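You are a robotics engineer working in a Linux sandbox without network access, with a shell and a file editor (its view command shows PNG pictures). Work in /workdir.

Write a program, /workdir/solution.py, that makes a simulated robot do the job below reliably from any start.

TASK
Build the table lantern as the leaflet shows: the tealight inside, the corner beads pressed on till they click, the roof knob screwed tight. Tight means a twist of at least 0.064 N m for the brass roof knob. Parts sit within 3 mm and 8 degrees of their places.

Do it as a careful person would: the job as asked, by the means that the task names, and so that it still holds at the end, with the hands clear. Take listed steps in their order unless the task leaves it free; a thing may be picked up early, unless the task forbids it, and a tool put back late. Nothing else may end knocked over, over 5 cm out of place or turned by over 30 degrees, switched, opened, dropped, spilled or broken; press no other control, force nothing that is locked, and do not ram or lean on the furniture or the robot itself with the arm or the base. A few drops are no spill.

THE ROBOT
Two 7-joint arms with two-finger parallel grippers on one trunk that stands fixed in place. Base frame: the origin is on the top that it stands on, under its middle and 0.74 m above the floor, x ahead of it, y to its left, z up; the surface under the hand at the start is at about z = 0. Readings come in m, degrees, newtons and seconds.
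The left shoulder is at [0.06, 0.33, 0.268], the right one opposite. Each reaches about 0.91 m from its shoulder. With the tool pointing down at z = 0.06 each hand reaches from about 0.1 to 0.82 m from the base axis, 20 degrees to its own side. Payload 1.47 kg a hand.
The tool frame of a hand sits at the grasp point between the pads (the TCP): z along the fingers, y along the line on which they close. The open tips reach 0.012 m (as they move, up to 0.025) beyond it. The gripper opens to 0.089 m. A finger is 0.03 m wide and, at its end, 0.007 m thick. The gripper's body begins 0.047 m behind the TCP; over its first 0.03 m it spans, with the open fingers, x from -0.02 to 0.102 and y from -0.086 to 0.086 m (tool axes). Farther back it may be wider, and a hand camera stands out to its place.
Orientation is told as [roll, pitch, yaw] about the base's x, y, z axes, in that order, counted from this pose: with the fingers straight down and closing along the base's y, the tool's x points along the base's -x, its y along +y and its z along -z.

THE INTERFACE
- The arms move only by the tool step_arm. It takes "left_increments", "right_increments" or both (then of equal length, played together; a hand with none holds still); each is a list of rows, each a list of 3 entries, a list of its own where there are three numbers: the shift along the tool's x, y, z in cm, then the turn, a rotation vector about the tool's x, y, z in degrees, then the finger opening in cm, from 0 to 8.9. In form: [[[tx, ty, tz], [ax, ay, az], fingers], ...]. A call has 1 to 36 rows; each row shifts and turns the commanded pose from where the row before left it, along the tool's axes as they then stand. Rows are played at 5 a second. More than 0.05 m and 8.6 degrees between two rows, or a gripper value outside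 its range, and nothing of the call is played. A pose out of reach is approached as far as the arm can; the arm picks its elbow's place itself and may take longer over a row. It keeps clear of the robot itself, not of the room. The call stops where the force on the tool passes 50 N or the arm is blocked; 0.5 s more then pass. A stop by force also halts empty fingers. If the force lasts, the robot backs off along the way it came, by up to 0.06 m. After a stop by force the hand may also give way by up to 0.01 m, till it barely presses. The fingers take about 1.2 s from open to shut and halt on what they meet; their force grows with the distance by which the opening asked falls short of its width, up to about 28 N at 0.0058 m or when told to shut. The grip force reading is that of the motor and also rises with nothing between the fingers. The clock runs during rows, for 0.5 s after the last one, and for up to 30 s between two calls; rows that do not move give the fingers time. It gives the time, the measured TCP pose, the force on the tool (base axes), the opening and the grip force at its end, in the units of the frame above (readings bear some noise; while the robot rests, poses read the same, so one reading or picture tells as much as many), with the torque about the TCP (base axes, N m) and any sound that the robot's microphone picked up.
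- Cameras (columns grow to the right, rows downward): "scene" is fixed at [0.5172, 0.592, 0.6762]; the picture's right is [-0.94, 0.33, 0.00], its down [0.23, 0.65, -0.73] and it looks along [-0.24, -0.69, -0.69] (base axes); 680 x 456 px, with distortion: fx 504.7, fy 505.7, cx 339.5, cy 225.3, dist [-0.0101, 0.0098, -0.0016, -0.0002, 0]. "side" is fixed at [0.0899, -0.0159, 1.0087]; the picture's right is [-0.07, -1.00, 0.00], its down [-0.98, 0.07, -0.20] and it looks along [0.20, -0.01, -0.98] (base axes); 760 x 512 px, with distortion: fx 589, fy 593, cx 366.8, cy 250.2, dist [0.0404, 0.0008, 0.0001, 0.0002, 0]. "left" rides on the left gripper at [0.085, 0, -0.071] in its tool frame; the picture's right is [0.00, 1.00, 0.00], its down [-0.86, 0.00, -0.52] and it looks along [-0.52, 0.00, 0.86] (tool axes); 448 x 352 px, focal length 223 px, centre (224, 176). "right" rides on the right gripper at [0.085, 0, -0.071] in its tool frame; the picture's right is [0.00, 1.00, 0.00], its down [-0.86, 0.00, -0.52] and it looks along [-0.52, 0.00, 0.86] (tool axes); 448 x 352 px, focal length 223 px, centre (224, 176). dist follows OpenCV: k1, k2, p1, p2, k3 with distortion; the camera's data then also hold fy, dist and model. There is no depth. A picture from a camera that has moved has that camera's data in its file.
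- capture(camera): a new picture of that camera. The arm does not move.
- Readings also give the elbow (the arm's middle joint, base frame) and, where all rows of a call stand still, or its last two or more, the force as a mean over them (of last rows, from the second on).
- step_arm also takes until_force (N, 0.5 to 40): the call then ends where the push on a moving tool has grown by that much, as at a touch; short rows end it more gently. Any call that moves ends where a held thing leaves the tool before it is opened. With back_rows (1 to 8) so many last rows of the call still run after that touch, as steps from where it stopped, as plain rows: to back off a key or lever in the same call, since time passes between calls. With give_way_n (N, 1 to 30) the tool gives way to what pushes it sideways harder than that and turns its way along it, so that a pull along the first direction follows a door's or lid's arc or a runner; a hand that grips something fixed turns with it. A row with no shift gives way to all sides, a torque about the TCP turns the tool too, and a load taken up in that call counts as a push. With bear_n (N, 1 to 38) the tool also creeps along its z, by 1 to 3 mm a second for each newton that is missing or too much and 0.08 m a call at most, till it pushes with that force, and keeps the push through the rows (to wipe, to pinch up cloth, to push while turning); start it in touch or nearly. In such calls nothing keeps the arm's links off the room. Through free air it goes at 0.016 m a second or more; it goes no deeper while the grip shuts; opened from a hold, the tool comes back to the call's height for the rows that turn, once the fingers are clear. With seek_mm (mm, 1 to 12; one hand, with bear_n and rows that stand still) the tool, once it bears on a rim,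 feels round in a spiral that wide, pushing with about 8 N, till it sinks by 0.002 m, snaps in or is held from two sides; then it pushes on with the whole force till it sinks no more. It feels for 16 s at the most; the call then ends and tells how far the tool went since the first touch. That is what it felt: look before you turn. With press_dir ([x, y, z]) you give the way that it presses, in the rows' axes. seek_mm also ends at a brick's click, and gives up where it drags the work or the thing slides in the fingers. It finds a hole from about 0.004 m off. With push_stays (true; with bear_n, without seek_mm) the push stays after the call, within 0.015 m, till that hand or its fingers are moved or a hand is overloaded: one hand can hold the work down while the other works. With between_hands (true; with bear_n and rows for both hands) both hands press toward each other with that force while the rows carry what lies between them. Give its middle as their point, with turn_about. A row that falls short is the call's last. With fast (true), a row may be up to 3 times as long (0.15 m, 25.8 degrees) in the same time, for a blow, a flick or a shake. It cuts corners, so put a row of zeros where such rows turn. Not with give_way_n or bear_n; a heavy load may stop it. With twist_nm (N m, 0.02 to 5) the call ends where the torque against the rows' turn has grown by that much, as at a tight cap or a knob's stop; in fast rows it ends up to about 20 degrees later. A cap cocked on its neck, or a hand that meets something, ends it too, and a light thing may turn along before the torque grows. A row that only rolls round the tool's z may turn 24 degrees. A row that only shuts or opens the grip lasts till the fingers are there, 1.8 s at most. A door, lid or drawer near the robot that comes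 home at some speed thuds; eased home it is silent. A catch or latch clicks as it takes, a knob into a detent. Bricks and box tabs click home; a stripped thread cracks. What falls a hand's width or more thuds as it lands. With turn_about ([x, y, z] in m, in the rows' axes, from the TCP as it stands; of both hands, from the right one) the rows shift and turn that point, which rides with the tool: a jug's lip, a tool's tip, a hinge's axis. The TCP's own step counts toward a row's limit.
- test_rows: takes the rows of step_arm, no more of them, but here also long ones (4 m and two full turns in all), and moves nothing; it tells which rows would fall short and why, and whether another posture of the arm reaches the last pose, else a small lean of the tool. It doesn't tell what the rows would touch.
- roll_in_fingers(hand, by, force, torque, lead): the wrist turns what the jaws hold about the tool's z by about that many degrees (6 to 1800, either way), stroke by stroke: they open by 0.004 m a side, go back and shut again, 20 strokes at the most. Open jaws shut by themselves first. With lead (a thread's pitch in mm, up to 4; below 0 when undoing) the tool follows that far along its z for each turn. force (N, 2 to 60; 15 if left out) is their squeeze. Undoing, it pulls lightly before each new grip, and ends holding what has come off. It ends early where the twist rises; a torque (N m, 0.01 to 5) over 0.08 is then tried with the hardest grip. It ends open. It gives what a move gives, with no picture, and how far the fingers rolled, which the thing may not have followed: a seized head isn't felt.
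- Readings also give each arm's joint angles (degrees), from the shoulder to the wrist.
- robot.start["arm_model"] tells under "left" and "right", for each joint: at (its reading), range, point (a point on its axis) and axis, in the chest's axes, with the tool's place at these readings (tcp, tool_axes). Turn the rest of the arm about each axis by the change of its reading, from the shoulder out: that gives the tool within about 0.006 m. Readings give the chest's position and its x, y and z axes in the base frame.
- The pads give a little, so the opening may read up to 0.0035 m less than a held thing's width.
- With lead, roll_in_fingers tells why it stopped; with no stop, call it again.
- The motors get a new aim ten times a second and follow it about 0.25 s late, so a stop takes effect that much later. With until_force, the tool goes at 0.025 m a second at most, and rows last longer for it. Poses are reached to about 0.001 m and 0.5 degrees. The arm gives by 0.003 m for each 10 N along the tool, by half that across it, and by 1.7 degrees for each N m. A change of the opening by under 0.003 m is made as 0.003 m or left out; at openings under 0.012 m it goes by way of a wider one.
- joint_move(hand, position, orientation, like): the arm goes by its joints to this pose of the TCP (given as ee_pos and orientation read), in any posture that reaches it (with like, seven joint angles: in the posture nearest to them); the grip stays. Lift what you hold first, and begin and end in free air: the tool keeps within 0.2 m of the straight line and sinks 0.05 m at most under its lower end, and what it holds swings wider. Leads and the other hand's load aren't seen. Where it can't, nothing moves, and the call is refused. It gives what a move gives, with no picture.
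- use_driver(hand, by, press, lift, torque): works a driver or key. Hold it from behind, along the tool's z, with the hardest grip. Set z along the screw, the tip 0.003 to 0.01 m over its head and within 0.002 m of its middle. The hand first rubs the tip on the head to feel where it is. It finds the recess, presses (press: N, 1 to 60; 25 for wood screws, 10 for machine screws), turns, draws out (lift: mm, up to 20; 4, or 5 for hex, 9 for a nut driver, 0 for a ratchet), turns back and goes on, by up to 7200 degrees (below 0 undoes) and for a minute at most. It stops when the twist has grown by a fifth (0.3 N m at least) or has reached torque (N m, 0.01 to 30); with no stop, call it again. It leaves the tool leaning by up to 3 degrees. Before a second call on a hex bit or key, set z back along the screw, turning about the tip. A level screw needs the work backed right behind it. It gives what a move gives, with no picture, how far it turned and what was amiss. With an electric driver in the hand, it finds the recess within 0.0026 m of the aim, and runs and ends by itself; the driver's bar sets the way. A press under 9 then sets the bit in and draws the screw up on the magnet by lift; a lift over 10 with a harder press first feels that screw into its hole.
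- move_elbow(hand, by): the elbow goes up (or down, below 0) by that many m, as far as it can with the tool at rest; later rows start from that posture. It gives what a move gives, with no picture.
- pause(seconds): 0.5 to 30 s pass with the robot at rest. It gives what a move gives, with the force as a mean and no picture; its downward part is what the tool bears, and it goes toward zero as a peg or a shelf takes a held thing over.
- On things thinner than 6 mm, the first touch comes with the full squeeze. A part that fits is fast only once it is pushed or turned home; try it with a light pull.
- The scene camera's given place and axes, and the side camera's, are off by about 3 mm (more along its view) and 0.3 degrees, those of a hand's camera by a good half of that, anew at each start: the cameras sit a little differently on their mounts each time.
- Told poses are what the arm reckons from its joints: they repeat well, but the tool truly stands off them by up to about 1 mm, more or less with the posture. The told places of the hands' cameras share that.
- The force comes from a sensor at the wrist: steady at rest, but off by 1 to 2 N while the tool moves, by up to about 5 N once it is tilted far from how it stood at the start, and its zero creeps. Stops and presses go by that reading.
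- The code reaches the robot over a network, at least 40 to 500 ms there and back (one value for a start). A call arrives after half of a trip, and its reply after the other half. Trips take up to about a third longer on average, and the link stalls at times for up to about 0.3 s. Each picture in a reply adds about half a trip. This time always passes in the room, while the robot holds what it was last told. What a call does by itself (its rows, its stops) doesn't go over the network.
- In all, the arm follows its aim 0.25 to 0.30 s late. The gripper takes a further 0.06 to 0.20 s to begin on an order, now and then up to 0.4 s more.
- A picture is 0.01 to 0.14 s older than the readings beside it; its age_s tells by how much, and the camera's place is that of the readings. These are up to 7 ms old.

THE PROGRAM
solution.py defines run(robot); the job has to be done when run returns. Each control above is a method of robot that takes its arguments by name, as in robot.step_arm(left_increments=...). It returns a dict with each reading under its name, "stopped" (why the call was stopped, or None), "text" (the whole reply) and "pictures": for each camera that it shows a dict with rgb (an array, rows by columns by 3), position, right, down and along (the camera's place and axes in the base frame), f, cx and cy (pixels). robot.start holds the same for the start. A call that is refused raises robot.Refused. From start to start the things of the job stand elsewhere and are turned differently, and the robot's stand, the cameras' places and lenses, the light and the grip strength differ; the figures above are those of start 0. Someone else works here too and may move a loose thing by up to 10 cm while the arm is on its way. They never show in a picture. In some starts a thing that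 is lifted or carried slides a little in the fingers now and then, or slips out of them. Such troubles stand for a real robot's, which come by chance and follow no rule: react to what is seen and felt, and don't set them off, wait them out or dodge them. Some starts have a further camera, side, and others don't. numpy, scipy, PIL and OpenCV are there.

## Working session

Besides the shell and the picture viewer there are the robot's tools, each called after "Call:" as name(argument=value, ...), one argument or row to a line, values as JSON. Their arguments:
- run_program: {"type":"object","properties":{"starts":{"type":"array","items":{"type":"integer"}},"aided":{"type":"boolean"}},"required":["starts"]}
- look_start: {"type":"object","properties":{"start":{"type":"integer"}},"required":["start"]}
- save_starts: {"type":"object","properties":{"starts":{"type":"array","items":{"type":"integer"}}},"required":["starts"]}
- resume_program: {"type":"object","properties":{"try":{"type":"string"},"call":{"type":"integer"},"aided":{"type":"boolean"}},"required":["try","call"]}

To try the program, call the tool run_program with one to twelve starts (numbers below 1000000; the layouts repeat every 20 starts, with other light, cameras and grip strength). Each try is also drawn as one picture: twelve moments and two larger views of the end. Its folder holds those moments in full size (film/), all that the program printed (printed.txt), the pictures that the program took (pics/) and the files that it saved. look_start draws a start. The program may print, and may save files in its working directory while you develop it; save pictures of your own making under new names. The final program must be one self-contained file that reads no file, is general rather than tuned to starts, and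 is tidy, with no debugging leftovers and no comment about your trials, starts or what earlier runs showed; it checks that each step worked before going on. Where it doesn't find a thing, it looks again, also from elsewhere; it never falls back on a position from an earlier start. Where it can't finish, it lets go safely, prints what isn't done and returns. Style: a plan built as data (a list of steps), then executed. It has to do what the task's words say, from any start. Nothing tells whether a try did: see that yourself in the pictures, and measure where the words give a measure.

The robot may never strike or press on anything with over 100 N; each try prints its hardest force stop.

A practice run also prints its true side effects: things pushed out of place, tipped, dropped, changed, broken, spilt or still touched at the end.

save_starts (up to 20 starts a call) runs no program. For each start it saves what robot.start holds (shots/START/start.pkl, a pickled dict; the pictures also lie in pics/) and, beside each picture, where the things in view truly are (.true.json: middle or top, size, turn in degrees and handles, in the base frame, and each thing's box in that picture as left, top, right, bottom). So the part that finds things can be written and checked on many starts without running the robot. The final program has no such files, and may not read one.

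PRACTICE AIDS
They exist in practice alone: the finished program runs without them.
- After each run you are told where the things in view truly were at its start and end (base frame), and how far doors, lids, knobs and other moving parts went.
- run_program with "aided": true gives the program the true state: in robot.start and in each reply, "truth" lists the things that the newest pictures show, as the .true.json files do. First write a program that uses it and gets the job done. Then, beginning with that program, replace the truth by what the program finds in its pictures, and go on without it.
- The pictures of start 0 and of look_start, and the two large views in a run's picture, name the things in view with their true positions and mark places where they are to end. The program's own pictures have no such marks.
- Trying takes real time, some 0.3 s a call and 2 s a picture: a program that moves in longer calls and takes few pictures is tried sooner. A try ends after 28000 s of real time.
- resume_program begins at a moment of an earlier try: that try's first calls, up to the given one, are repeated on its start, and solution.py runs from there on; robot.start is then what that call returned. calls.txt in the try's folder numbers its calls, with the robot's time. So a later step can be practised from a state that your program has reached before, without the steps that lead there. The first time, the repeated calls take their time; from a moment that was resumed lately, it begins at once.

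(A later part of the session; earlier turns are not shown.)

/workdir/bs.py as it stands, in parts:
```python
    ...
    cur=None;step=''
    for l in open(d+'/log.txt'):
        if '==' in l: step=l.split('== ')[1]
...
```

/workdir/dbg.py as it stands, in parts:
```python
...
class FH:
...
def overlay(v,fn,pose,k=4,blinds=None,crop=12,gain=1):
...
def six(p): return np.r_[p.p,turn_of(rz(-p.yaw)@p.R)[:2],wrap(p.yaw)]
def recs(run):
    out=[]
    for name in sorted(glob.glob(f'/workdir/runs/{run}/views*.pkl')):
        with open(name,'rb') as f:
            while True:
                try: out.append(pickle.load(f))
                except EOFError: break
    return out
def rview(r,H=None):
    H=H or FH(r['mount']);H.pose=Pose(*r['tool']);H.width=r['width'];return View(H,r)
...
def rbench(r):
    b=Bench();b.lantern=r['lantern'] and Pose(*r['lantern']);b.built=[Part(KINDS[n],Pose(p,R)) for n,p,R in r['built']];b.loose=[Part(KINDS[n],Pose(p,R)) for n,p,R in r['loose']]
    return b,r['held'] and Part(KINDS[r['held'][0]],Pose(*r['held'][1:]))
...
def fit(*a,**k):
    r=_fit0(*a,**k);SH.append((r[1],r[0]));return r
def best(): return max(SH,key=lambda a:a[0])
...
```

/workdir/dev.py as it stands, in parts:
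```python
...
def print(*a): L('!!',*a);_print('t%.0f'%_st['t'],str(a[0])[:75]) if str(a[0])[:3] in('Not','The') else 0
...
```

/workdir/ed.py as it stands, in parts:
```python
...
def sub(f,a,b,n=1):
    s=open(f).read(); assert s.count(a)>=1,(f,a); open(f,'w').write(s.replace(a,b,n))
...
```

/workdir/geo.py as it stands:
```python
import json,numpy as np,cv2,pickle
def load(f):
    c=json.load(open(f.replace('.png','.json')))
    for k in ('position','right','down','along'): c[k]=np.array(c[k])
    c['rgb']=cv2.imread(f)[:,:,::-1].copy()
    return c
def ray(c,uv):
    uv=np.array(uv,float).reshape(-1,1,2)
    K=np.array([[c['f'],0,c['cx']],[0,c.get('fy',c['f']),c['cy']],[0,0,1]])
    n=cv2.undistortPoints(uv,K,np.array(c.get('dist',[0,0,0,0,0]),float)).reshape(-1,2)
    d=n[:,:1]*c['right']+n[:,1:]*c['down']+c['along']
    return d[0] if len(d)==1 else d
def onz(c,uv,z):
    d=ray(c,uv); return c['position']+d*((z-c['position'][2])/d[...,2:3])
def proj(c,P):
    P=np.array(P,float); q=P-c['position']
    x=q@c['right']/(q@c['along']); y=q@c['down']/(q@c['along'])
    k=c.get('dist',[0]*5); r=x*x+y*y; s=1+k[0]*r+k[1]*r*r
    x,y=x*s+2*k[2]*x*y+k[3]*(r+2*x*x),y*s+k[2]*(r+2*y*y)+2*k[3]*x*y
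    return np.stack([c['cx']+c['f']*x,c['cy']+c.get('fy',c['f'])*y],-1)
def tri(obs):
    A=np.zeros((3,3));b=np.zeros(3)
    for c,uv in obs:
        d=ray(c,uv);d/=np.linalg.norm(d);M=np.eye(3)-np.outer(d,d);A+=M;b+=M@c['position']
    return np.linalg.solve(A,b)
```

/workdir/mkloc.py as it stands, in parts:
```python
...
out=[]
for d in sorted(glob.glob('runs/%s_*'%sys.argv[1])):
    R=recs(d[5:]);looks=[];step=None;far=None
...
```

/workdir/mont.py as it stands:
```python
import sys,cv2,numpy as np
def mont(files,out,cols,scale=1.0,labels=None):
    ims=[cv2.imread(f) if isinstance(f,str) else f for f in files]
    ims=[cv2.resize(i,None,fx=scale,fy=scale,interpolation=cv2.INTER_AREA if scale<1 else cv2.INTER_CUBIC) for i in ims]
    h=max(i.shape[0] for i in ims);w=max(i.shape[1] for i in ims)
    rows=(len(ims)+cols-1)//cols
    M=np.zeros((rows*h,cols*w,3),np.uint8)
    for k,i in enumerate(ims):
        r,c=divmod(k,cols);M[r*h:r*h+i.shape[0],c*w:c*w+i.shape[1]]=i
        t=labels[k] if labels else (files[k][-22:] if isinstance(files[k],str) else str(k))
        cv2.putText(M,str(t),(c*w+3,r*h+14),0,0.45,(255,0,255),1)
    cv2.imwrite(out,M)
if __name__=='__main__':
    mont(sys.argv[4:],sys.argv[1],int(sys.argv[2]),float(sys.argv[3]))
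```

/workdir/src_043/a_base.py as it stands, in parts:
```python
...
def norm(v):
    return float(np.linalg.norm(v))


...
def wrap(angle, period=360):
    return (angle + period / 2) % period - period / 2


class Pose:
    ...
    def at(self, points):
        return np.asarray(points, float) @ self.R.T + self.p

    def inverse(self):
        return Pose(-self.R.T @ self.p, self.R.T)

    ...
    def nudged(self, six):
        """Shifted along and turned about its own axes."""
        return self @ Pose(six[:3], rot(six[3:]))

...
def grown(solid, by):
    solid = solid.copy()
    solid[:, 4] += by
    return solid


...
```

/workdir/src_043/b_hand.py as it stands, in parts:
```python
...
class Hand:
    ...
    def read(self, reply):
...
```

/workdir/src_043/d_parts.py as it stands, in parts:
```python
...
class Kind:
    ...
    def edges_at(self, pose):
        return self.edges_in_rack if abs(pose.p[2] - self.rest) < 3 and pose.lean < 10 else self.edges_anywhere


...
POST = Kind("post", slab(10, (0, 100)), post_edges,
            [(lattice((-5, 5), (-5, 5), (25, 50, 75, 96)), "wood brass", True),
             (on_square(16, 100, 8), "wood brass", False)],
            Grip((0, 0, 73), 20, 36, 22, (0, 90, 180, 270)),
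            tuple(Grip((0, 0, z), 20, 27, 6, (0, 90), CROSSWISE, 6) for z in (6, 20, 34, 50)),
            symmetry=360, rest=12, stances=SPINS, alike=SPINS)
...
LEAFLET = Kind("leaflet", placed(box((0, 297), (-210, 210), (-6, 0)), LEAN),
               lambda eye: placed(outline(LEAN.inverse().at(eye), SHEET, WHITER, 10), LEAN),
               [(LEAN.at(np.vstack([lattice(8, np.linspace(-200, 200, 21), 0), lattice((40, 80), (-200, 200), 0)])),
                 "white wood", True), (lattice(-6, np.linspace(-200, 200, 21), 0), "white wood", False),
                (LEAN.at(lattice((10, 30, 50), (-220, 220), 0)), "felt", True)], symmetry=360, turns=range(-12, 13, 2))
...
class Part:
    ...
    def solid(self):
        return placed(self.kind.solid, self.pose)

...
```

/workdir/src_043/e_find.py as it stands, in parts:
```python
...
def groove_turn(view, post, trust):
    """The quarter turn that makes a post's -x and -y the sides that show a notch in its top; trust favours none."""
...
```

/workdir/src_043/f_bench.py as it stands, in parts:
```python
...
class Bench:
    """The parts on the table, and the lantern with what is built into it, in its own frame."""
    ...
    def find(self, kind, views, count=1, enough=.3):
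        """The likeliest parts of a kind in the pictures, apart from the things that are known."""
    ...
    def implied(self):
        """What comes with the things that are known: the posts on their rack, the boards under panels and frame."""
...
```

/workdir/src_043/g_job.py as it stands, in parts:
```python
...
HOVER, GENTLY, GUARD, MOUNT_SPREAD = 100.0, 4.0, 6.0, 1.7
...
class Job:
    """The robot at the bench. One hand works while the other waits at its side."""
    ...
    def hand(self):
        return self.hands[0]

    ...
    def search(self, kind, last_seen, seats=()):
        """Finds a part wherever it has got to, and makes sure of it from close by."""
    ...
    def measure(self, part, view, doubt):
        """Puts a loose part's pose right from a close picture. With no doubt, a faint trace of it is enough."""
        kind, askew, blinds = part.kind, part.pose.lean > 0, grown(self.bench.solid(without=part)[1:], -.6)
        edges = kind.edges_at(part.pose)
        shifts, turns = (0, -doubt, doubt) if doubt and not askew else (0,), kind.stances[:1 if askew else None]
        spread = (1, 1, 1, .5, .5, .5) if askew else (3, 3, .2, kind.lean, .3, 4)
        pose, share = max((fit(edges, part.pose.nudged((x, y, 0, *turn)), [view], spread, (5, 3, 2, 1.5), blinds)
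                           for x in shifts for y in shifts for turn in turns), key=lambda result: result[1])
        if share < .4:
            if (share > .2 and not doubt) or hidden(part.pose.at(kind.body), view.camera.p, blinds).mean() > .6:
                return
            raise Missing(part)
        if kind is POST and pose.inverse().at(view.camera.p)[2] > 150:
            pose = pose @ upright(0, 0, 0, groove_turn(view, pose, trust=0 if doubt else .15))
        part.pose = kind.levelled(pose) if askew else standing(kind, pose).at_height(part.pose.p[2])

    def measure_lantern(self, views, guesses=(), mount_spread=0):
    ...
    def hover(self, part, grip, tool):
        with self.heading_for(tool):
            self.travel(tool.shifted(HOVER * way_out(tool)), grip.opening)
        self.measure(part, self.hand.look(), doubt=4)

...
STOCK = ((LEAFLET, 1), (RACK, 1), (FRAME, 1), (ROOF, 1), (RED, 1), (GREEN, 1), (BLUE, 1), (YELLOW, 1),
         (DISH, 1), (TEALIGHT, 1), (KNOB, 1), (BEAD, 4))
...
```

```bash
cd /workdir && cat t53.py; cat dev.py | head -80; for d in runs/04[0123]_*; do grep -H "part post" $d/log.txt | sed 's/runs\///; s/\/log.txt//; s/  */ /g' ; done | awk '{s=$0; sub(/.*share /,"",s); if (s+0<.75) print}' | cut -c1-120
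```

```text
from dbg import *
import sys
def notches(view,post):
    side = np.vstack([lattice((-8.6, -7), (-.9, .9), 100), lattice(-7.5, (-5.5, 5.5), 100)])
    colours = view.samples(post.at([side @ rz(turn).T for turn in (0, 90, 180, 270)]))
    plain = colours[:, 4:].mean(1, keepdims=True)
    return np.sort(np.linalg.norm(colours[:, :4] - plain, axis=2))[:, 2:].mean(1) / np.linalg.norm(plain, axis=(1, 2))
out=[]
for d in sorted(glob.glob('runs/041_*')+glob.glob('runs/040_*')+glob.glob('runs/038_*')):
    R=recs(d[5:])[:60]
    for i,r in enumerate(R[:-1]):
        if r['tag'].startswith('post') and not r['held'] and R[i+1]['held']:
            g=r;b,_=rbench(g);v=rview(g)
            p=min((p for p in b.loose if p.kind is POST),key=lambda p:norm((p.pose.p-v.tool.p)[:2]))
            if p.pose.lean>0: continue
            row=[]
            for j in (i-1,i):
                v=rview(R[j]);pose,s=fit(POST.edges_at(p.pose),p.pose,[v],(3,3,.2,.3,.3,4),(5,3,2,1.5))
                n=notches(v,pose);sc=n+np.roll(n,-1)
                im=v.samples(pose.at(lattice(np.linspace(-13,13,78),np.linspace(-13,13,78),100).reshape(78,78,3)))
                row.append((n,sc[0]-sc[1:].max(),im,pose.inverse().at(v.camera.p)))
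            out.append((d[5:],i,row))
pickle.dump(out,open('grooves.pkl','wb'))
H=np.array([o[2][0][1] for o in out]);G=np.array([o[2][1][1] for o in out])
print(len(out),np.sort(H)[:12],np.median(H));print(np.sort(G)[:12],np.median(G))
w=sorted(out,key=lambda o:o[2][0][1])[:8]+sorted(out,key=lambda o:o[2][1][1])[:8]
mont([np.uint8(np.clip(o[2][k][2][:,:,::-1],0,255)).copy() for k in (0,1) for o in w],'v/a.png',16,1,[o[0][-2:] for k in (0,1) for o in w])


# ======== development logging (not part of the final program)
import pickle,time as _time
np.set_printoptions(precision=2,suppress=True,linewidth=200)
_log=open('log.txt','w');_st={'t':0,'n':0,'job':None,'step':''};_print=print
def L(*a): _print('%5.0f'%_st['t'],*a,file=_log,flush=True)
def print(*a): L('!!',*a);_print('t%.0f'%_st['t'],str(a[0])[:75]) if str(a[0])[:3] in('Not','The') else 0
def six(p): return np.r_[p.p,turn_of(rz(-p.yaw)@p.R)[:2],wrap(p.yaw)]
def sixt(p): return np.r_[p.p,turn_of(p.R)]
_read=Hand.read
def read(self,r):
    _read(self,r);_st['t']=r.get('t',0)
    x=[l for l in r['text'].split('\n') if not l.startswith(('left','right','chest','t:','stops so far')) and l.strip()]
    x=' | '.join(x).replace("the force on the tool changed by as much as was asked; the commanded pose now lies on the row's line, as far along as the tool got",'TOUCH')
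    if x and 'TOUCH' not in x[-8:]: L('   text',x[:330])
    if self.elbow[2]<330: L('   LOW ELBOW',self.side,self.elbow)
Hand.read=read
def look(self):
    r=self.robot.capture(camera=self.side);pic=r['pictures'][self.side];job=_st['job']
    rec=dict(pic,side=self.side,tool=(self.pose.p,self.pose.R),width=self.width,mount=self.mount,tag=_st['step'][:14],truth=r.get('truth'),t=_st['t'],
      held=job.held and (job.held.kind.name,job.held.pose.p,job.held.pose.R),lantern=job.bench.lantern and (job.bench.lantern.p,job.bench.lantern.R),
      built=[(p.kind.name,p.pose.p,p.pose.R) for p in job.bench.built],loose=[(p.kind.name,p.pose.p,p.pose.R) for p in job.bench.loose])
    with open('views%02d.pkl'%(_st['n']//60),'ab') as f: pickle.dump(rec,f)
    L('  look',_st['n'],self.side[0],self.pose.p.round(),'yaw %.0f tilt %.0f'%(wrap(self.pose.yaw),tilt_of(self.pose)),'q7 %.0f/%.0f'%(self.joints[6],self.wrist(self.pose)),'elb %.0f'%self.elbow[2],'w %.1f'%self.width);_st['n']+=1
    return View(self,pic)
Hand.look=look
_fit=fit;_shares=[]
def fit(*a,**k):
    r=_fit(*a,**k);_shares.append(r[1]);return r
def _wrap(cls,name,after):
    f=getattr(cls,name)
    def g(self,*a,**k):
        _shares.clear();before=after(self,None,None,*a,**k);r='FAIL'
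        try: r=f(self,*a,**k);return r
        finally: after(self,before if before is not None else 0,r,*a,**k)
    setattr(cls,name,g)
def sh(): return 'share %.2f (first %.2f)'%(max(_shares),_shares[0]) if _shares else ''
def a_measure(s,b,r,part,view,**k):
    if b is None: return part.pose
    L('    part',part.kind.name,six(b.inverse()@part.pose)[[0,1,5]],sh(),r or '')
def a_lantern(s,b,r,*a,**k):
    if b is None: return s.bench.lantern
    L('    lantern',six(s.bench.lantern),sh(),s.hand.mount if k else '',r or '')
def a_held(s,b,r,*a,**k):
    if b is None: return s.held.pose
    P=Pose((0,0,18));L('    held',sixt(P.inverse()@s.held.pose@b.inverse()@P),sh(),r or '')
def a_lower(s,b,r,goal,*a,**k):
    if b is None: return 1
    L('    lower',r if r=='FAIL' else round(r,1),'off',(s.hand.pose.p-goal.p)[:2],'F',s.hand.reply[s.hand.side+'_force'],a,'stop' if s.hand.reply['stopped'] else 'free')
def a_find(s,b,r,kind,*a,**k):
    if b is None: return 1
    L('    find',kind.name,r if r=='FAIL' else [six(p.pose)[[0,1,5]].round().tolist() for p in r])
def a_line(s,b,r,step,goal):
    if b is None: return 1
    if r!='FAIL': L('    host shift',(s.bench.lantern@step.seat).inverse().at((r@s.held.pose).p),sh() and _shares[-1])
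_wrap(Job,'measure',a_measure);_wrap(Job,'measure_lantern',a_lantern);_wrap(Job,'measure_held',a_held);_wrap(Job,'lower',a_lower);_wrap(Bench,'find',a_find);_wrap(Job,'line_up',a_line)
for _s in PLAN:
    def _a(job,step,f=_s.action):
        _st['job'],_st['step']=job,step.name;L('==',step.name);return f(job,step)
    _s.action=_a
_reaches=Hand.reaches
def reaches(self,way):
    r=_reaches(self,way)
    if not r: L('    barred',self.side,way[-1].p.round(),'yaw %.0f tilt %.0f'%(wrap(way[-1].yaw),tilt_of(way[-1])))
    return r
Hand.reaches=reaches
def lie(p): return p if p is None or isinstance(p,str) else '%s c%s lean %.0f z%s y%s %s'%(p.kind.name,p.pose.at(p.kind.middle).round(1),p.pose.lean,p.pose.R[:,2],p.pose.R[:,1],'' if p.hole is None else 'hole tilt %.0f az %.0f'%(np.degrees(np.arccos(-p.hole[2])),heading(p.hole)))
def a_locate(s,b,r,kind,views,*a,**k):
    if b is None: return _time.process_time()
    L('    locate',len(views),lie(r),sh(),'cpu %.1f'%(_time.process_time()-b))
def a_choose(s,b,r,step,parts):
    if b is None: return _time.process_time()
    L('    choose',r if r=='FAIL' else (s.hand.side[0],lie(r[0]),'tilt %.0f/%.0f w%.0f'%(tilt_of(r[0].pose@r[2]),tilt_of(r[2]),r[1].width)),'cpu %.1f'%(_time.process_time()-b))
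def a_down(s,b,r,spot):
    if b is None: return 1
    L('    set_down',six(spot),r or '')
_wrap(Bench,'locate',a_locate);_wrap(Job,'choose',a_choose);_wrap(Job,'set_down',a_down)
def a_seat(s,b,r):
    if b is None: return 1
040_start77: 319 part post [ 0.1 0.31 -0.22] share 0.68 (first 0.68) 
041_start77: 218 part post [-0.07 0.54 -0.42] share 0.74 (first 0.74) 
041_start77: 328 part post [ 0.06 -0.09 0.04] share 0.74 (first 0.74) 
041_start83: 315 part post [-1.18 -0.02 0.29] share 0.66 (first 0.66) 
041_start83: 362 part post [-0.08 1.41 0.55] share 0.67 (first 0.67) 
042_start103: 223 part post [-0.22 1.19 0.07] share 0.74 (first 0.74) 
043_start109: 324 part post [ 0.07 -1.11 2.52] share 0.64 (first 0.64) 
043_start109: 331 part post [ -0.57 -1.86 -158.56] share 0.45 (first 0.38) 
```

```bash
cd /workdir && cat > t57.py <<'E'
from dbg import *
R=recs('043_start109');ims=[]
for i in (29,30):
    r=R[i];b,_=rbench(r);v=rview(r)
    p=min((p for p in b.loose if p.kind is POST),key=lambda p:norm((p.pose.p-v.tool.p)[:2]))
    print(i,six(p.pose),r['mount'])
    blinds=grown(b.solid(without=p)[1:],-.6);E=POST.edges_at(p.pose)
    res=[(fit(E,p.pose.nudged((x,y,0,*t)),[v],(3,3,.2,.3,.3,4),(5,3,2,1.5),blinds),x,y,t[2]) for x in ((0,-4,4) if i==29 else (0,)) for y in ((0,-4,4) if i==29 else (0,)) for t in POST.stances]
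    res.sort(key=lambda a:-a[0][1])
    for (pose,s),x,y,t in res[:6]: print('  ',six(pose),round(s,2),x,y,t,groove_turn(v,pose,0))
    ims.append(overlay(v,E,res[0][0][0],6 if i==29 else 4,blinds))
    ims.append(overlay(v,E,p.pose,6 if i==29 else 4,blinds))
H=max(i.shape[0] for i in ims);W=max(i.shape[1] for i in ims)
cv2.imwrite('v/a.png',np.hstack([np.pad(i,((0,H-i.shape[0]),(0,0),(0,0))) for i in ims]))
E
python t57.py
```

```text
29 [400.58  62.47  12.     0.     0.    96.16] [-1.3   1.84  5.53  0.15  0.11  0.12]
   [401.68  62.66  12.     0.23   0.03  98.68] 0.64 0 0 0.0 0
   [401.77  62.02  11.99   0.1    0.02 167.54] 0.61 -4 -4 67.5 0
   [401.69  61.44  12.01   0.17  -0.02  97.67] 0.59 -4 0 0.0 0
   [401.76  67.8   12.01  -0.1   -0.07  97.06] 0.58 4 -4 0.0 270
   [401.49  62.55  12.    -0.05   0.09 167.88] 0.57 0 0 67.5 0
   [401.77  62.73  12.     0.2    0.01  98.54] 0.56 0 -4 0.0 0
30 [401.68  62.66  12.     0.     0.    98.68] [-1.3   1.84  5.53  0.15  0.11  0.12]
   [403.6   62.38  12.01  -0.14   0.06 120.12] 0.45 0 0 22.5 180
   [401.66  62.11  11.98   0.04  -0.13 166.34] 0.44 0 0 67.5 90
   [401.66  63.25  12.01   0.12  -0.03 100.98] 0.38 0 0 0.0 180
   [401.73  62.67  11.96   0.08  -0.02 139.18] 0.35 0 0 45.0 180
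```

View /workdir/v/a.png

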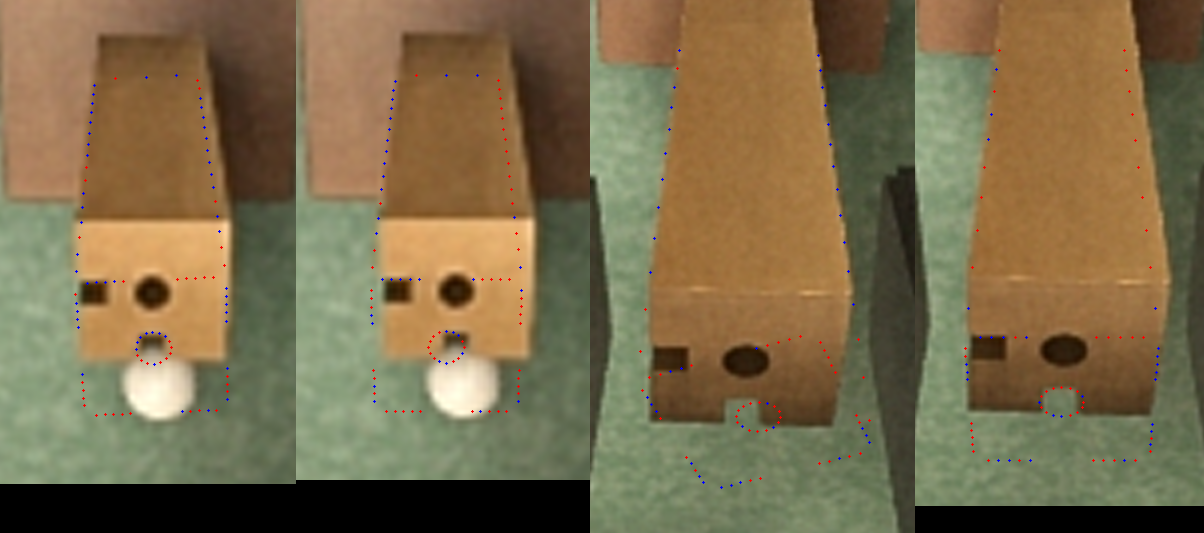

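```bash
cd /workdir && cat src/e_find.py; sed -n 1,120p src/f_bench.py
```

```text
# ---------------------------------------------------------------- finding by colour

CELL, RIM = 3.0, 80
GRID = lattice(np.arange(-60 - RIM * CELL, 720 + RIM * CELL, CELL),
               np.arange(-700 - RIM * CELL, 460 + RIM * CELL, CELL), 0)
GRID = GRID.reshape(-1, len(set(GRID[:, 0])), 3)
PLACES = GRID[RIM:-RIM, RIM:-RIM]


def shares(layers, points):
    """For each place on the table, the share of the points that fall on set cells of their layers."""
    rows, columns = PLACES.shape[:2]
    total = np.zeros((rows, columns), np.uint8)
    for (x, y), layer in zip(np.rint(points[:, :2] / CELL).astype(int) + RIM, layers):
        total += layer[y:y + rows, x:x + columns]
    return total.astype(np.float32) / len(points)


def likeness(kind, views):
    """For each place the turn at which the pictures show the kind's signs best, and how well.

    Felt that any picture shows through the part speaks against it.
    """
    @functools.cache
    def seen(view, z):
        return view.colours[view.spots(GRID + (z + kind.rest) * UP)]

    @functools.cache
    def layer(view, z, colours, wanted):
        return np.uint8((seen(view, z) > 0) & ((seen(view, z) & bits_of(colours) > 0) == wanted))

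    def share(view, yaw, points, colours, wanted=True):
        return shares([layer(view, round(z), colours, wanted) for z in points[:, 2]], points @ rz(yaw).T)

    body, results = kind.signs[0][0], []
    for yaw in kind.turns:
        scores = [np.prod([share(view, yaw, *sign) / np.maximum(share(view, yaw, sign[0], "any"), .8)
                           for sign in kind.signs], 0) for view in views]
        sightings = sum(share(view, yaw, body, "any") for view in views)
        see_through = np.max([share(view, yaw, body, "felt") for view in views], 0)
        results.append((np.max(scores, 0) + sum(scores) / np.maximum(sightings, 1)) / 2 * (1 - see_through))
    return np.take(kind.turns, np.argmax(results, 0)), np.max(results, 0)


def candidates(kind, views, most):
    """The poses at which the pictures show the kind's colours best, each with its likeness."""
    yaws, scores = (a.ravel() for a in likeness(kind, views))
    places = PLACES.reshape(-1, 3) + kind.rest * UP
    for _ in range(most):
        best = scores.argmax()
        if scores[best] < .2:
            return
        distance = np.linalg.norm(places - places[best], axis=1)
        weight = np.maximum(scores - .85 * scores[best], 0) * (distance < 10)
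        yield upright(*(weight @ places / weight.sum()), yaws[best]), scores[best]
        scores[distance < 22] = 0


def evidence(kind, view, known):
    """How much each pixel speaks for a part: a patch of its colours, not too wide, that no known thing explains."""
    own = np.uint8(view.colours & bits_of(kind.signs[0][1]) > 0)
    if kind.motif:
        cv2.drawContours(own, cv2.findContours(own, cv2.RETR_EXTERNAL, cv2.CHAIN_APPROX_NONE)[0], -1, 1, cv2.FILLED)
    width = max(kind.grip.width, 2 * np.median(kind.solid[0, 4])) * view.focal / view.camera.p[2]
    wide = cv2.morphologyEx(own, cv2.MORPH_OPEN, np.ones((int(2.5 * width) | 1,) * 2))
    boards = (heights(known)[1] < 19) & (known[:, 4].max(1) > 30)
    felt, explained = view.colours & bits_of("felt") > own, view.covered(known[~boards]) | (wide > 0)
    speaks = np.select([felt, view.colours == 0, explained],
                       [-1, 0, (1 if kind.vivid else .3) * own - .15], 1.5 * own - .5)
    return cv2.GaussianBlur(speaks, (0, 0), .8)


def colouring(kind, pose, views, blinds):
    """How far the pictures show a part's colours where it would be, from 0 to 1."""
    points, colours = pose.at(kind.filling), kind.signs[0][1]
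    seen = [(view, points[view.sees(points, blinds)]) for view in views]
    own, pale = (np.concatenate([view.shows(points, names)[0] for view, points in seen] + [[0]]).mean()
                 for names in (colours, colours + " wood white"))
    return min(pale, .5 + 2 * own)


def tumbles(kind, views, known, most):
    """The poses, in any stance, in which a part covers the most evidence. A swarm of guesses climbs to them."""
    maps, chance = [evidence(kind, view, known) for view in views], np.random.default_rng(0)
    body = kind.filling - kind.middle
    faces = np.prod(np.ptp(kind.body, axis=0) + 3) / (np.ptp(kind.body, axis=0) + 3)

    def score(places, turns):
        points, total = places[:, None] + body @ turns.swapaxes(1, 2), 0
        for view, layer in zip(views, maps):
            sight = (places - view.camera.p)[:, None] @ turns
            area = abs(sight[:, 0]) @ faces / np.maximum(np.linalg.norm(sight, axis=(1, 2)), 100) ** 3
            total += layer[view.spots(points)].mean(1) * area * view.camera.p[2] ** 2 / faces.max()
        return total / len(views) - .02 * np.maximum(-points[..., 2].min(1), 0)

    room = np.vstack([TABLE + z * UP for z in (5, 18, 35, 60, 95, 128)])
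    weight = np.maximum(sum(layer[view.spots(room)] for view, layer in zip(views, maps)), 1e-2) ** 3
    on_a_face = Rotation.create_group("O").as_matrix()
    resting = chance.choice([rz(yaw) for yaw in range(90)], 4000) @ chance.choice(on_a_face, 4000)
    turns = np.concatenate([resting, Rotation.random(4000, random_state=0).as_matrix()])
    places = chance.choice(room, 8000, p=weight / weight.sum()) - (turns @ chance.choice(body, 8000)[..., None])[..., 0]
    scores = score(places, turns)
    for size in np.geomspace(1, .06, 120):
        keep = np.argsort(-scores)[:600]
        places, turns, scores = places[keep], turns[keep], scores[keep]
        steps = size * chance.normal(size=(600, 6)) * chance.random((600, 1))
        trial = places + 14 * steps[:, :3], Rotation.from_rotvec(.6 * steps[:, 3:]).as_matrix() @ turns
        gain = score(*trial) - scores
        for now, then in zip((places, turns, scores), (*trial, scores + gain)):
            now[gain > 0] = then[gain > 0]
    for _ in range(most):
        best = scores.argmax()
        if scores[best] > .05:
            yield Pose(places[best], turns[best] if kind.symmetry else None) @ Pose(-kind.middle)
        scores[np.linalg.norm(places - places[best], axis=1) < 8 + np.ptp(kind.body) / 5] = 0


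def groove_turn(view, post, trust):
    """The quarter turn that makes a post's -x and -y the sides that show a notch in its top; trust favours none."""
    side = np.vstack([lattice((-8.6, -7), (-.9, .9), 100), lattice(-7.5, (-5.5, 5.5), 100)])
    colours = view.samples(post.at([side @ rz(turn).T for turn in (0, 90, 180, 270)]))
    plain = colours[:, 4:].mean(1, keepdims=True)
    notch = np.sort(np.linalg.norm(colours[:, :4] - plain, axis=2))[:, 2:].mean(1) / np.linalg.norm(plain, axis=(1, 2))
    return 90 * np.argmax(notch + np.roll(notch, -1) + (trust, 0, 0, 0))


def rail_turn(views, frame):
    """The quarter turn that lays a frame's x along the rails that show through it."""
    fits = [(view, *fit(FRAME.edges, frame, [view], (4, 4, 0, 0, 0, 5))) for view in views]
    return max((0, 90), key=lambda turn: sum(
        view.agreement(placed(STAND.edges(view.camera.p), pose.at_height(0) @ upright(0, 0, 0, turn)))
        for view, pose, share in fits if share > .6))


HOLE_AXES = np.array([rz(bearing) @ rot((0, tilt, 0)) for tilt in range(0, 121, 8) for bearing in range(0, 360, 8)])


def hole_way(views, part):
    """The way in which a ball's dark hole faces, or None if no picture shows it."""
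    flat = part.kind.radius - 1.5
    middle, dark, seen = part.pose.at(part.kind.middle), 0, 0
    for view in views:
        light = view.samples(middle + np.vstack([on_ring(.8, flat, 4), on_ring(4, flat, 8)]) @ HOLE_AXES.swapaxes(1, 2))
        light = light.sum(2) + 30
        weight = np.clip(3 * HOLE_AXES[:, :, 2] @ (view.camera.p - middle) / norm(view.camera.p - middle) - .9, 0, 1)
        dark, seen = dark + weight * (1 - light[:, :4].mean(1) / np.sort(light[:, 4:])[:, 1]), seen + weight
    score = dark / np.maximum(seen, 1)
    return HOLE_AXES[np.argmax(score), :, 2] if np.max(score) > .2 else None


def as_it_lies(kind, pose, views):
    """The part that fills a shape, with what the pictures tell about which way up it is."""
    if kind.radius:
        part = Part(kind, Pose(pose.at(kind.middle) - kind.middle))
        return replace(part, hole=hole_way(views, part))
    if kind.motif and pose.lean > 15:
        spots = [[kind.motif, vec(*kind.motif) * (-1, 1, 1)]]
        pose = max((pose, kind.turned(pose, (0, 180, 0))),
                   key=lambda pose: sum(view.samples(pose.at(spots)).min(2).sum() for view in views))
    return Part(kind, pose if pose.lean > 2 else upright(*pose.p, pose.yaw))


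# ---------------------------------------------------------------- what is where

TRAVEL, LOOKOUT = 260.0, 380.0
ARM_FOOT = np.concatenate([column(64, (0, 12)), column(56, (0, 330)), box((-135, 0), (-30, 30), (0, 45))])
WALL = box((730, 760), (-900, 900), (0, 900))
FIXTURES = np.concatenate([box((-300, 900), (-900, 900), (-20, 0)), WALL, column(50, (0, 70)),
                           box((-110, 60), (-28, 28), (70, 105)), box((-120, 25), (-22, 22), (105, 500)),
                           placed(ARM_FOOT, upright(60, 330)), placed(ARM_FOOT, upright(60, -330))])
SHOULDERS = np.concatenate([placed(column(100, (0, 400)), upright(60, y)) for y in (330, -330)])


def standing(kind, pose):
    return upright(*pose.p[:2], kind.rest, pose.yaw if kind.symmetry else 0)


class Bench:
    """The parts on the table, and the lantern with what is built into it, in its own frame."""

    def __init__(self):
        self.views, self.loose, self.homes, self.lantern = [], [], {}, None
        self.built = [Part(BASE, Pose())]

    def solid(self, without=None):
        lantern = [placed(solid_of(self.built), self.lantern)] if self.lantern else []
        return np.concatenate([FIXTURES, solid_of([part for part in self.loose if part is not without])] + lantern)

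    def lantern_edges(self, eye):
        edges = edges_of([part for part in self.built if part.kind in (BASE, POST, FRAME)], self.built)(eye)
        return edges[~hidden(edges[:, 0], eye, grown(solid_of(self.built), -.6))]

    def find(self, kind, views, count=1, enough=.3):
        """The likeliest parts of a kind in the pictures, apart from the things that are known."""
        known, found = grown(self.solid()[1:], 3), []
        for pose, likeness in candidates(kind, views, count + 10):
            if not inside(pose.at([(0, 0, 5)]), known).any() and len(found) < count + 3:
                pose, share = max((fit(kind.edges_in_rack, pose.nudged((0, 0, 0, *turn)), [view],
                                       (4, 4, 0, kind.lean, 0, 5)) for view in views for turn in kind.stances),
                                  key=lambda result: result[1])
                found.append((likeness * share, Part(kind, standing(kind, pose))))
        found.sort(key=lambda result: -result[0])
        return [part for score, part in found[:count] if score > enough]

    def implied(self):
        """What comes with the things that are known: the posts on their rack, the boards under panels and frame."""
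        panels = np.array([part.pose.p for part in self.loose if part.kind.motif])
        if len(panels) == 4:
            middle = panels.mean(0)
            yield Part(SLOTS, upright(*middle[:2], 0, heading(np.linalg.svd(panels - middle)[2][0])))
        for part in self.loose:
            if part.kind is RACK:
                yield from (Part(POST, part.pose @ Pose(peg)) for peg in PEGS)
            elif part.kind is FRAME:
                yield Part(STAND, part.pose.at_height(0) @ upright(0, 0, 0, rail_turn(self.views, part.pose)))

    def bears(self, part):
        """Whether a part could rest where it is: on the table or on things of this job, and not sunk into any."""
        things = self.solid()[len(FIXTURES):]
        height = heights(part.solid)[0].min()
        borne = height < 5 + np.ptp(part.kind.body) / 12 or gap(part.solid, things) < 15
        return borne and inside(part.pose.at(part.kind.body), grown(self.solid(), -2)).mean() < .1

    def locate(self, kind, views, enough, seats, *guesses):
        """The likeliest part of a kind that may lie anywhere and any way round, or in one of the seats; or None."""
        known, best, seats = self.solid()[1:], None, [self.lantern @ seat for seat in seats]
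        guesses = [*seats, *guesses, *(part.pose for part in self.find(kind, views, enough=.2))]
        plain = [(guess.nudged((0, 0, 0, *turn)), (4, 4, 1, kind.lean, .3, 5), .15)
                 for guess in guesses if guess.lean < 8 for turn in kind.stances]
        tumbled = [(kind.turned(kind.turned(guess, turn), (180 * (guess.lean > 90), 0, 0)), (4, 4, 4, 5, 5, 5), 0)
                   for guess in (*guesses, *tumbles(kind, views, grown(known, 2), 5)) for turn in kind.alike]
        for guess, spread, bonus in plain + tumbled:
            seeing = [view for view in views if view.sees(guess.at(kind.filling), grown(known, -2)).mean() > .4]
            if len(seeing) > len(views) // 4:
                spread = vec(*spread) * np.repeat((1, kind.symmetry > 0), 3)
                pose, share = fit(kind.edges_at(guess), guess, seeing, spread, (6, 4, 3, 2, 1.5), grown(known, -.6))
                merit = share * (1 + bonus) * min(1, .3 + colouring(kind, pose, seeing, grown(known, -2)))
                seated = any(norm(pose.p - seat.p) < 4 for seat in seats)
                if merit > enough and (seated or self.bears(Part(kind, pose))):
                    best, enough = as_it_lies(kind, pose, seeing), merit
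        return best

    def cluttered(self, points):
        """Which points no survey picture shows against bare felt."""
        return ~np.any([view.shows(points, "felt")[0] for view in self.views], 0)

    def clutter(self, tool, opening, below):
        """How many corners of the gripper, of those below a height, are not over bare felt; the lowest count most."""
        points = tool.at(hull(opening))
        points = points[points[:, 2] < below]
        return self.cluttered(points) @ np.where(points[:, 2] < 15, 12, 1)

    def free_spots(self):
        """Places on the bare felt, the roomiest first."""
        spots = lattice(np.arange(200, 480, 20), np.arange(-520, 280, 20), 0)
        known, room = self.solid()[1:], np.zeros(len(spots))
        for radius in range(10, 100, 10):
            points = (spots[:, None] + on_ring(radius, 3)).reshape(-1, 3)
            free = ~(self.cluttered(points) | inside(points, grown(known, 5))).reshape(len(spots), -1).any(1)
            room[free & (room == radius - 10)] = radius
        return [(spots[k], room[k]) for k in np.argsort(-room, kind="stable")]


# ---------------------------------------------------------------- choosing grips

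RAILS = 1.3    # the gap between finger tips that roll a ball, in its radii
MEETING_HEIGHT = 230.0
MEETING_PLACES = lattice((280, 400), (-130, 0, 130), MEETING_HEIGHT)


def twins(kind, pose):
    """The poses in which a part looks the same as in this one."""
    return [pose @ upright(0, 0, 0, turn) for turn in range(0, 360, kind.symmetry or 30)]


def holds(part, grip):
    """The poses of the tool, in a part's frame, in which it can hold the part without touching what that lies on."""
    lies = part.pose.p[2] < MEETING_HEIGHT - 40
    down = -np.sign(part.pose.R[2]) * (np.arange(3) == np.argmax(abs(part.pose.R[2]))) * lies
    ends = np.concatenate([corners(block) for block in fingers(grip.width)])
```

```bash
cd /workdir && cat > hv.py <<'E'
import glob,re,sys,collections,numpy as np
S=collections.defaultdict(list)
for d in sorted(sum((glob.glob(f'runs/{r}_*') for r in sys.argv[1].split(',')),[])):
    prev=''
    for l in open(d+'/log.txt'):
        if ' choose' in l: prev='c'
        m=re.search(r"part (.*) \[(.*)\] share (\S+)",l)
        if m and prev=='c':
            x=np.array(m[2].split(),float);prev=''
            S[m[1].split()[-1]].append((round(np.hypot(*x[:2]),1),float(m[3]),d[5:].replace('_start',':')+'@'+l.split()[0]))
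for k,v in S.items():
    print(k,len(v),'med %.1f'%np.median([a[0] for a in v]),'far',*[f'{a}/{b}' for a,b,c in sorted(v)[::-1][:6]],'| low',*[f'{a}/{b}/{c}' for a,b,c in sorted(v,key=lambda a:a[1]) if .3<b<.7][:7])
E
python hv.py 040,041,042,043
```

```text
dish 65 med 2.0 far 6.9/0.5 6.0/0.68 5.1/0.95 5.0/0.7 4.9/0.85 4.8/0.82 | low 6.9/0.5/042:101@127 0.6/0.65/043:109@190 1.8/0.68/041:89@187 6.0/0.68/042:96@160 2.2/0.68/043:113@138
tealight 62 med 1.9 far 5.5/0.8 5.2/0.65 4.7/0.68 4.5/0.62 4.2/0.62 3.9/0.65 | low 3.2/0.57/040:72@346 2.1/0.57/040:75@250 1.5/0.57/040:76@187 0.6/0.57/040:78@270 2.9/0.57/040:79@183 1.7/0.57/040:82@269 0.7/0.57/041:104@181
post 388 med 0.9 far 7.6/0.89 7.5/0.97 7.4/0.99 7.0/1.0 6.9/1.0 6.7/0.99 | low 1.1/0.64/043:109@324
panel 193 med 2.8 far 8.2/0.95 7.9/1.0 7.9/0.98 7.7/0.8 6.8/0.98 6.6/0.96 | low 2.6/0.62/042:96@591 2.9/0.66/043:112@480 0.8/0.67/041:77@837 2.4/0.68/042:103@504 4.8/0.68/043:109@688
frame 47 med 2.2 far 8.2/1.0 4.3/1.0 4.2/1.0 4.1/1.0 4.1/0.98 3.9/1.0 | low
bead 205 med 1.9 far 5.0/1.0 4.9/1.0 4.9/1.0 4.6/1.0 4.5/1.0 4.4/1.0 | low
roof 48 med 1.9 far 4.8/0.97 4.0/1.0 3.9/0.99 3.9/0.99 3.8/1.0 3.6/0.97 | low
knob 52 med 1.9 far 7.0/0.82 4.6/0.96 4.4/1.0 4.0/0.89 3.8/0.86 3.8/0.68 | low 3.8/0.68/042:96@1256
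```

```bash
cd /workdir && cat > t58.py <<'E'
from dbg import *
import sys,collections
out=[]
for d in sorted(glob.glob('runs/%s_*'%sys.argv[1])):
    R=recs(d[5:]);H={s:FH() for s in('left','right')}
    sv=[r for r in R if r['tag'].startswith('find')];cv=[r for r in R if r['tag'].startswith('calib')]
    if len(sv)!=5 or len(cv)!=8: print(d,'skip',len(sv),len(cv));continue
    views=[rview(r,H[r['side']]) for r in sv]
    b0,_=rbench(cv[0]);old=b0.loose
    after=R[13];M={s:next((r['mount'] for r in R[13:] if r['side']==s),None) for s in H}
    j=Job.__new__(Job);j.bench=b=Bench();b.lantern=b0.lantern;b.views=views;b.loose=[p for p in old if p.kind is LEAFLET];dm=[]
    for k in (0,4):
        h=H[cv[k]['side']];h.held=None;j.hands=[h];SH.clear()
        j.measure_lantern([rview(r,h) for r in cv[k:k+4]],mount_spread=MOUNT_SPREAD)
        m=M[cv[k]['side']];dm.append((round(best()[0],2),None if m is None else abs(h.mount-m).max().round(2)))
    b.loose=[]
    for kind,count in STOCK: b.loose+=b.find(kind,views,count)
    b.loose+=list(b.implied())
    # where the parts were found at the grasp
    res=[]
    for i,r in enumerate(R[13:-1],13):
        if not r['held'] and R[i+1]['held']:
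            bb,_=rbench(r);n=R[i+1]['held'][0];c=[p for p in bb.loose if p.kind.name==n]
            if not c: continue
            p=min(c,key=lambda p:norm((p.pose.p-r['tool'][0])[:2]))
            e=[min([norm((q.pose.p-p.pose.p)[:2]) for q in L if q.kind is p.kind]+[999]) for L in (old,b.loose)]
            if min(e)<14: res.append((n.split()[-1],*e))
    out+=res
    print(d[5:],dm,len(old),len(b.loose),'old %.1f/%.1f new %.1f/%.1f'%tuple(f([a[k] for a in res]) for k in (1,2) for f in (np.median,np.max)),max(res,key=lambda a:a[2])[0],flush=True)
pickle.dump(out,open('t58_%s.pkl'%sys.argv[1],'wb'))
E
(OMP_NUM_THREADS=1 python t58.py 042 > o1.txt 2>&1 &  OMP_NUM_THREADS=1 python t58.py 043 > o2.txt 2>&1; wait); cat o1.txt o2.txt | sed 's/np.float64//g'
```

```text
042_start101 [((0.9), (0.0)), ((0.93), (0.0))] 21 21 old 2.3/8.7 new 1.6/4.1 panel
042_start103 [((0.91), (0.0)), ((0.91), (0.0))] 21 21 old 3.5/7.7 new 1.3/6.2 panel
042_start105 [((0.93), (0.0)), ((0.93), (0.0))] 20 21 old 1.9/999.0 new 1.7/5.6 panel
042_start124 [((0.96), (0.0)), ((0.96), (0.0))] 21 21 old 2.8/5.0 new 1.3/3.1 panel
042_start92 [((0.94), (0.0)), ((0.96), (0.0))] 21 21 old 3.2/4.9 new 1.3/6.3 panel
042_start93 [((0.92), (0.0)), ((0.93), (0.0))] 21 21 old 1.6/4.2 new 1.3/4.8 panel
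042_start94 [((0.89), (0.0)), ((0.95), (0.0))] 21 21 old 1.9/3.6 new 0.7/4.8 panel
042_start95 [((0.9), (0.0)), ((0.92), (0.0))] 20 20 old 2.5/3.7 new 0.8/2.7 panel
042_start96 [((0.97), (0.0)), ((0.97), None)] 21 21 old 1.9/6.0 new 1.5/5.3 dish
042_start97 [((0.92), (0.0)), ((0.94), (0.0))] 21 21 old 1.8/2.7 new 1.7/6.1 panel
042_start98 [((0.95), (0.0)), ((0.95), (0.0))] 21 21 old 2.2/4.2 new 1.0/2.5 bead
runs/042_start99 skip 5 14
043_start100 [((0.91), (0.0)), ((0.95), (0.0))] 21 21 old 2.9/5.1 new 1.6/3.6 panel
043_start102 [((0.91), (0.0)), ((0.89), (0.0))] 21 21 old 2.1/5.0 new 1.7/4.4 panel
043_start106 [((0.91), (0.0)), ((0.93), (0.0))] 21 21 old 2.3/6.0 new 1.7/2.7 dish
043_start107 [((0.91), (0.0)), ((0.93), (0.0))] 21 21 old 2.8/3.6 new 1.1/5.2 panel
043_start108 [((0.92), (0.0)), ((0.92), (0.0))] 21 21 old 1.8/4.0 new 1.2/4.4 bead
043_start109 [((0.95), (0.0)), ((0.96), (0.0))] 21 21 old 2.8/8.2 new 2.1/9.0 panel
043_start110 [((0.88), (0.0)), ((0.92), (0.0))] 21 21 old 2.6/6.0 new 1.7/4.6 panel
043_start111 [((0.92), (0.0)), ((0.97), (0.0))] 21 21 old 1.7/4.0 new 1.8/4.0 panel
043_start112 [((0.93), (0.0)), ((0.95), (0.0))] 21 21 old 2.2/7.9 new 1.0/8.6 panel
043_start113 [((0.9), (0.0)), ((0.94), (0.0))] 21 21 old 3.3/6.6 new 1.7/5.2 panel
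043_start114 [((0.77), (0.0)), ((0.96), (0.0))] 21 21 old 2.0/4.6 new 1.1/5.2 panel
043_start115 [((0.92), (0.0)), ((0.92), (0.0))] 21 21 old 3.8/6.0 new 1.4/2.7 post
```

```bash
cd /workdir && cat ed.py && python - <<'E'
from ed import *
sub(G,'''        shifts, turns = (0, -doubt, doubt) if doubt and not askew else (0,), kind.stances[:1 if askew else None]
        spread = (1, 1, 1, .5, .5, .5) if askew else (3, 3, .2, kind.lean, .3, 4)
        pose, share = max((fit(edges, part.pose.nudged((x, y, 0, *turn)), [view], spread, (5, 3, 2, 1.5), blinds)
                           for x in shifts for y in shifts for turn in turns), key=lambda result: result[1])
''','''        shifts, turns = ((0,), kind.stances[:1]) if askew else (range(-doubt, doubt + 1, 4), kind.stances)
        spread = (1, 1, 1, .5, .5, .5) if askew else (3, 3, .2, kind.lean, .3, 4)
        pose, share = max((fit(edges, part.pose.nudged((x, y, 0, *turn)), [view], spread, (5, 3, 2, 1.5), blinds)
                           for x in shifts for y in shifts for turn in turns),
                          key=lambda result: result[1] - (norm(result[0].p - part.pose.p) / 25) ** 2)
''')
sub(G,"doubt=4)","doubt=8)")
E
cat > t59.py <<'E'
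from dbg import *
import sys,re
for d in sorted(sum((glob.glob(f'runs/{r}_*') for r in sys.argv[1].split(',')),[])):
    R=recs(d[5:]);Ls=open(d+'/log.txt').read().split('\n');prev='';n=0;T=0
    for l in Ls:
        if ' choose' in l: prev='c'
        if m:=re.search(r' look (\d+)',l): i=int(m[1])
        if (m:=re.search(r"part (.*) \[(.*)\] share (\S+)",l)) and prev=='c':
            prev='';r=R[i];j=Job.__new__(Job);v=rview(r);v.hand.held=None;j.hands=[v.hand];j.bench,_=rbench(r)
            tip=v.tool.at((0,0,120));c=[k for k,p in enumerate(j.bench.loose) if p.kind.name==m[1]]
            if not c: continue
            k=min(c,key=lambda k:norm((j.bench.loose[k].pose.p-tip)[:2]));p=j.bench.loose[k];p0=p.pose
            SH.clear();t=time.process_time()
            try: j.measure(p,v,8);ok=True
            except Missing: ok=False
            T=max(T,time.process_time()-t);n+=1
            o=np.array(m[2].split(),float);new=six(p0.inverse()@p.pose)[[0,1,5]]
            if ok==('FAIL' in l) or norm((o-new)[:2])>1.2 or (p.kind.symmetry and abs(wrap(o[2]-new[2]))>3):
                fin=None
                if i+2<len(R) and R[i+2]['held']:
                    l2=[x for x in Ls[Ls.index(l)+1:] if ' part ' in x][0];fin=l2.split('[')[1][:34]
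                print(d[5:],i,m[1],'old',o,m[3],'FAIL' in l,'new',new,'%.2f'%best()[0],not ok,'then',fin,flush=True)
print('cpu',T)
E
(OMP_NUM_THREADS=1 python t59.py 040,042 > o1.txt 2>&1 &  OMP_NUM_THREADS=1 python t59.py 041,043 > o2.txt 2>&1; wait); cat o1.txt o2.txt | sed 's/  */ /g'
```

```text
A,B,C,D,E_,F,G=['/workdir/src/%s.py'%n for n in 'a_base b_hand c_view d_parts e_find f_bench g_job'.split()]
def sub(f,a,b,n=1):
    s=open(f).read(); assert s.count(a)>=1,(f,a); open(f,'w').write(s.replace(a,b,n))
def between(f,a,b,new):
    s=open(f).read(); i=s.index(a); j=s.index(b,i); open(f,'w').write(s[:i]+new+s[j:])
040_start72 61 yellow panel old [-0.79 -8.18 4.29] 0.95 False new [-0.89 0.46 -1.93] 0.96 False then -0.12 -0.2 0.13] share 0.96 (fir
040_start75 86 bead old [-2.38 3.62 0. ] 1.00 False new [-3.83 2.82 0. ] 1.00 False then -0.28 0.16 0. ] share 0.79 (fir
040_start79 46 green panel old [-0.51 -4.72 -0.67] 0.96 False new [-0.76 -3.16 -1.11] 0.96 False then -0.46 0.38 -0.12] share 0.91 (fir
040_start84 32 post old [ -2.82 1.05 -89.72] 1.00 False new [ -3.18 1.17 -179.79] 0.96 False then None
042_start101 13 dish old [-2.01 -6.62 0. ] 0.50 False new [-0.85 -8.36 0. ] 0.85 False then None
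042_start124 32 post old [ 4.35 1.99 -87.75] 1.00 False new [ 3.54 1.81 -180. ] 0.92 False then None
042_start95 81 bead old [ 1.35 -1.09 0. ] 1.00 False new [ 0.22 -0.48 0. ] 1.00 False then -0.36 0.48 0. ] share 0.82 (fir
042_start96 53 green panel old [-2.15 -1.46 -0.95] 0.62 False new [-2.3 1.1 -0.65] 0.62 False then -0.21 1.48 0.07] share 0.96 (fir
042_start97 45 green panel old [-0.25 -1.32 -1.94] 0.93 False new [-0.16 0.3 -2.59] 0.93 False then -1.57 0.44 0.34] share 0.89 (fir
cpu 1.577559156999996
041_start104 31 post old [ 0.9 -0.93 -91.47] 1.00 False new [ 0.58 -0.74 179.26] 0.97 False then None
043_start109 29 post old [ 0.07 -1.11 2.52] 0.64 False new [ 8.21 -1.6 -90.26] 0.99 False then -0.57 -1.86 -158.56] share 0.4
043_start112 54 yellow panel old [ 0.96 -2.76 0.54] 0.66 False new [ 0.79 2.77 -0.51] 0.66 False then -0.54 -0.53 2.42] share 0.45 (fir
cpu 1.5941784049999796
```

```bash
cd /workdir && python - <<'E'
from ed import *
sub(G,'''for turn in turns),
                          key=lambda result: result[1] - (norm(result[0].p - part.pose.p) / 25) ** 2)
''','''for turn in turns), key=lambda result: result[1])
''')
s=open('t59.py').read()
s=s.replace("if ' choose' in l: prev='c'","if ' choose' in l: prev='c';cc=re.search(r' c\\[(.*?)\\]',l);cc=cc and np.array(cc[1].split(),float)").replace("tip=v.tool.at((0,0,120))","tip=cc")
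open('t59.py','w').write(s)
E
(OMP_NUM_THREADS=1 python t59.py 040,042 > o1.txt 2>&1 &  OMP_NUM_THREADS=1 python t59.py 041,043 > o2.txt 2>&1; wait); cat o1.txt o2.txt | sed 's/  */ /g'
```

```text
040_start77 45 green panel old [-2.47 -2.22 -1.15] 0.95 False new [-2.64 -3.58 -0.89] 0.95 False then -0.38 -1.08 0.38] share 0.95 (fir
042_start101 13 dish old [-2.01 -6.62 0. ] 0.50 False new [-0.85 -8.36 0. ] 0.85 False then None
cpu 1.6614892489999988
043_start109 29 post old [ 0.07 -1.11 2.52] 0.64 False new [ 8.21 -1.64 -90.18] 0.99 False then -0.57 -1.86 -158.56] share 0.4
043_start110 53 red panel old [-3.36 -3.24 0.94] 0.93 False new [-3.21 -5.36 0.31] 0.95 False then 0.23 -1.23 -0.71] share 0.96 (fir
043_start112 54 yellow panel old [ 0.96 -2.76 0.54] 0.66 False new [ 0.79 2.77 -0.51] 0.66 False then -0.54 -0.53 2.42] share 0.45 (fir
cpu 1.6221697619999986
```

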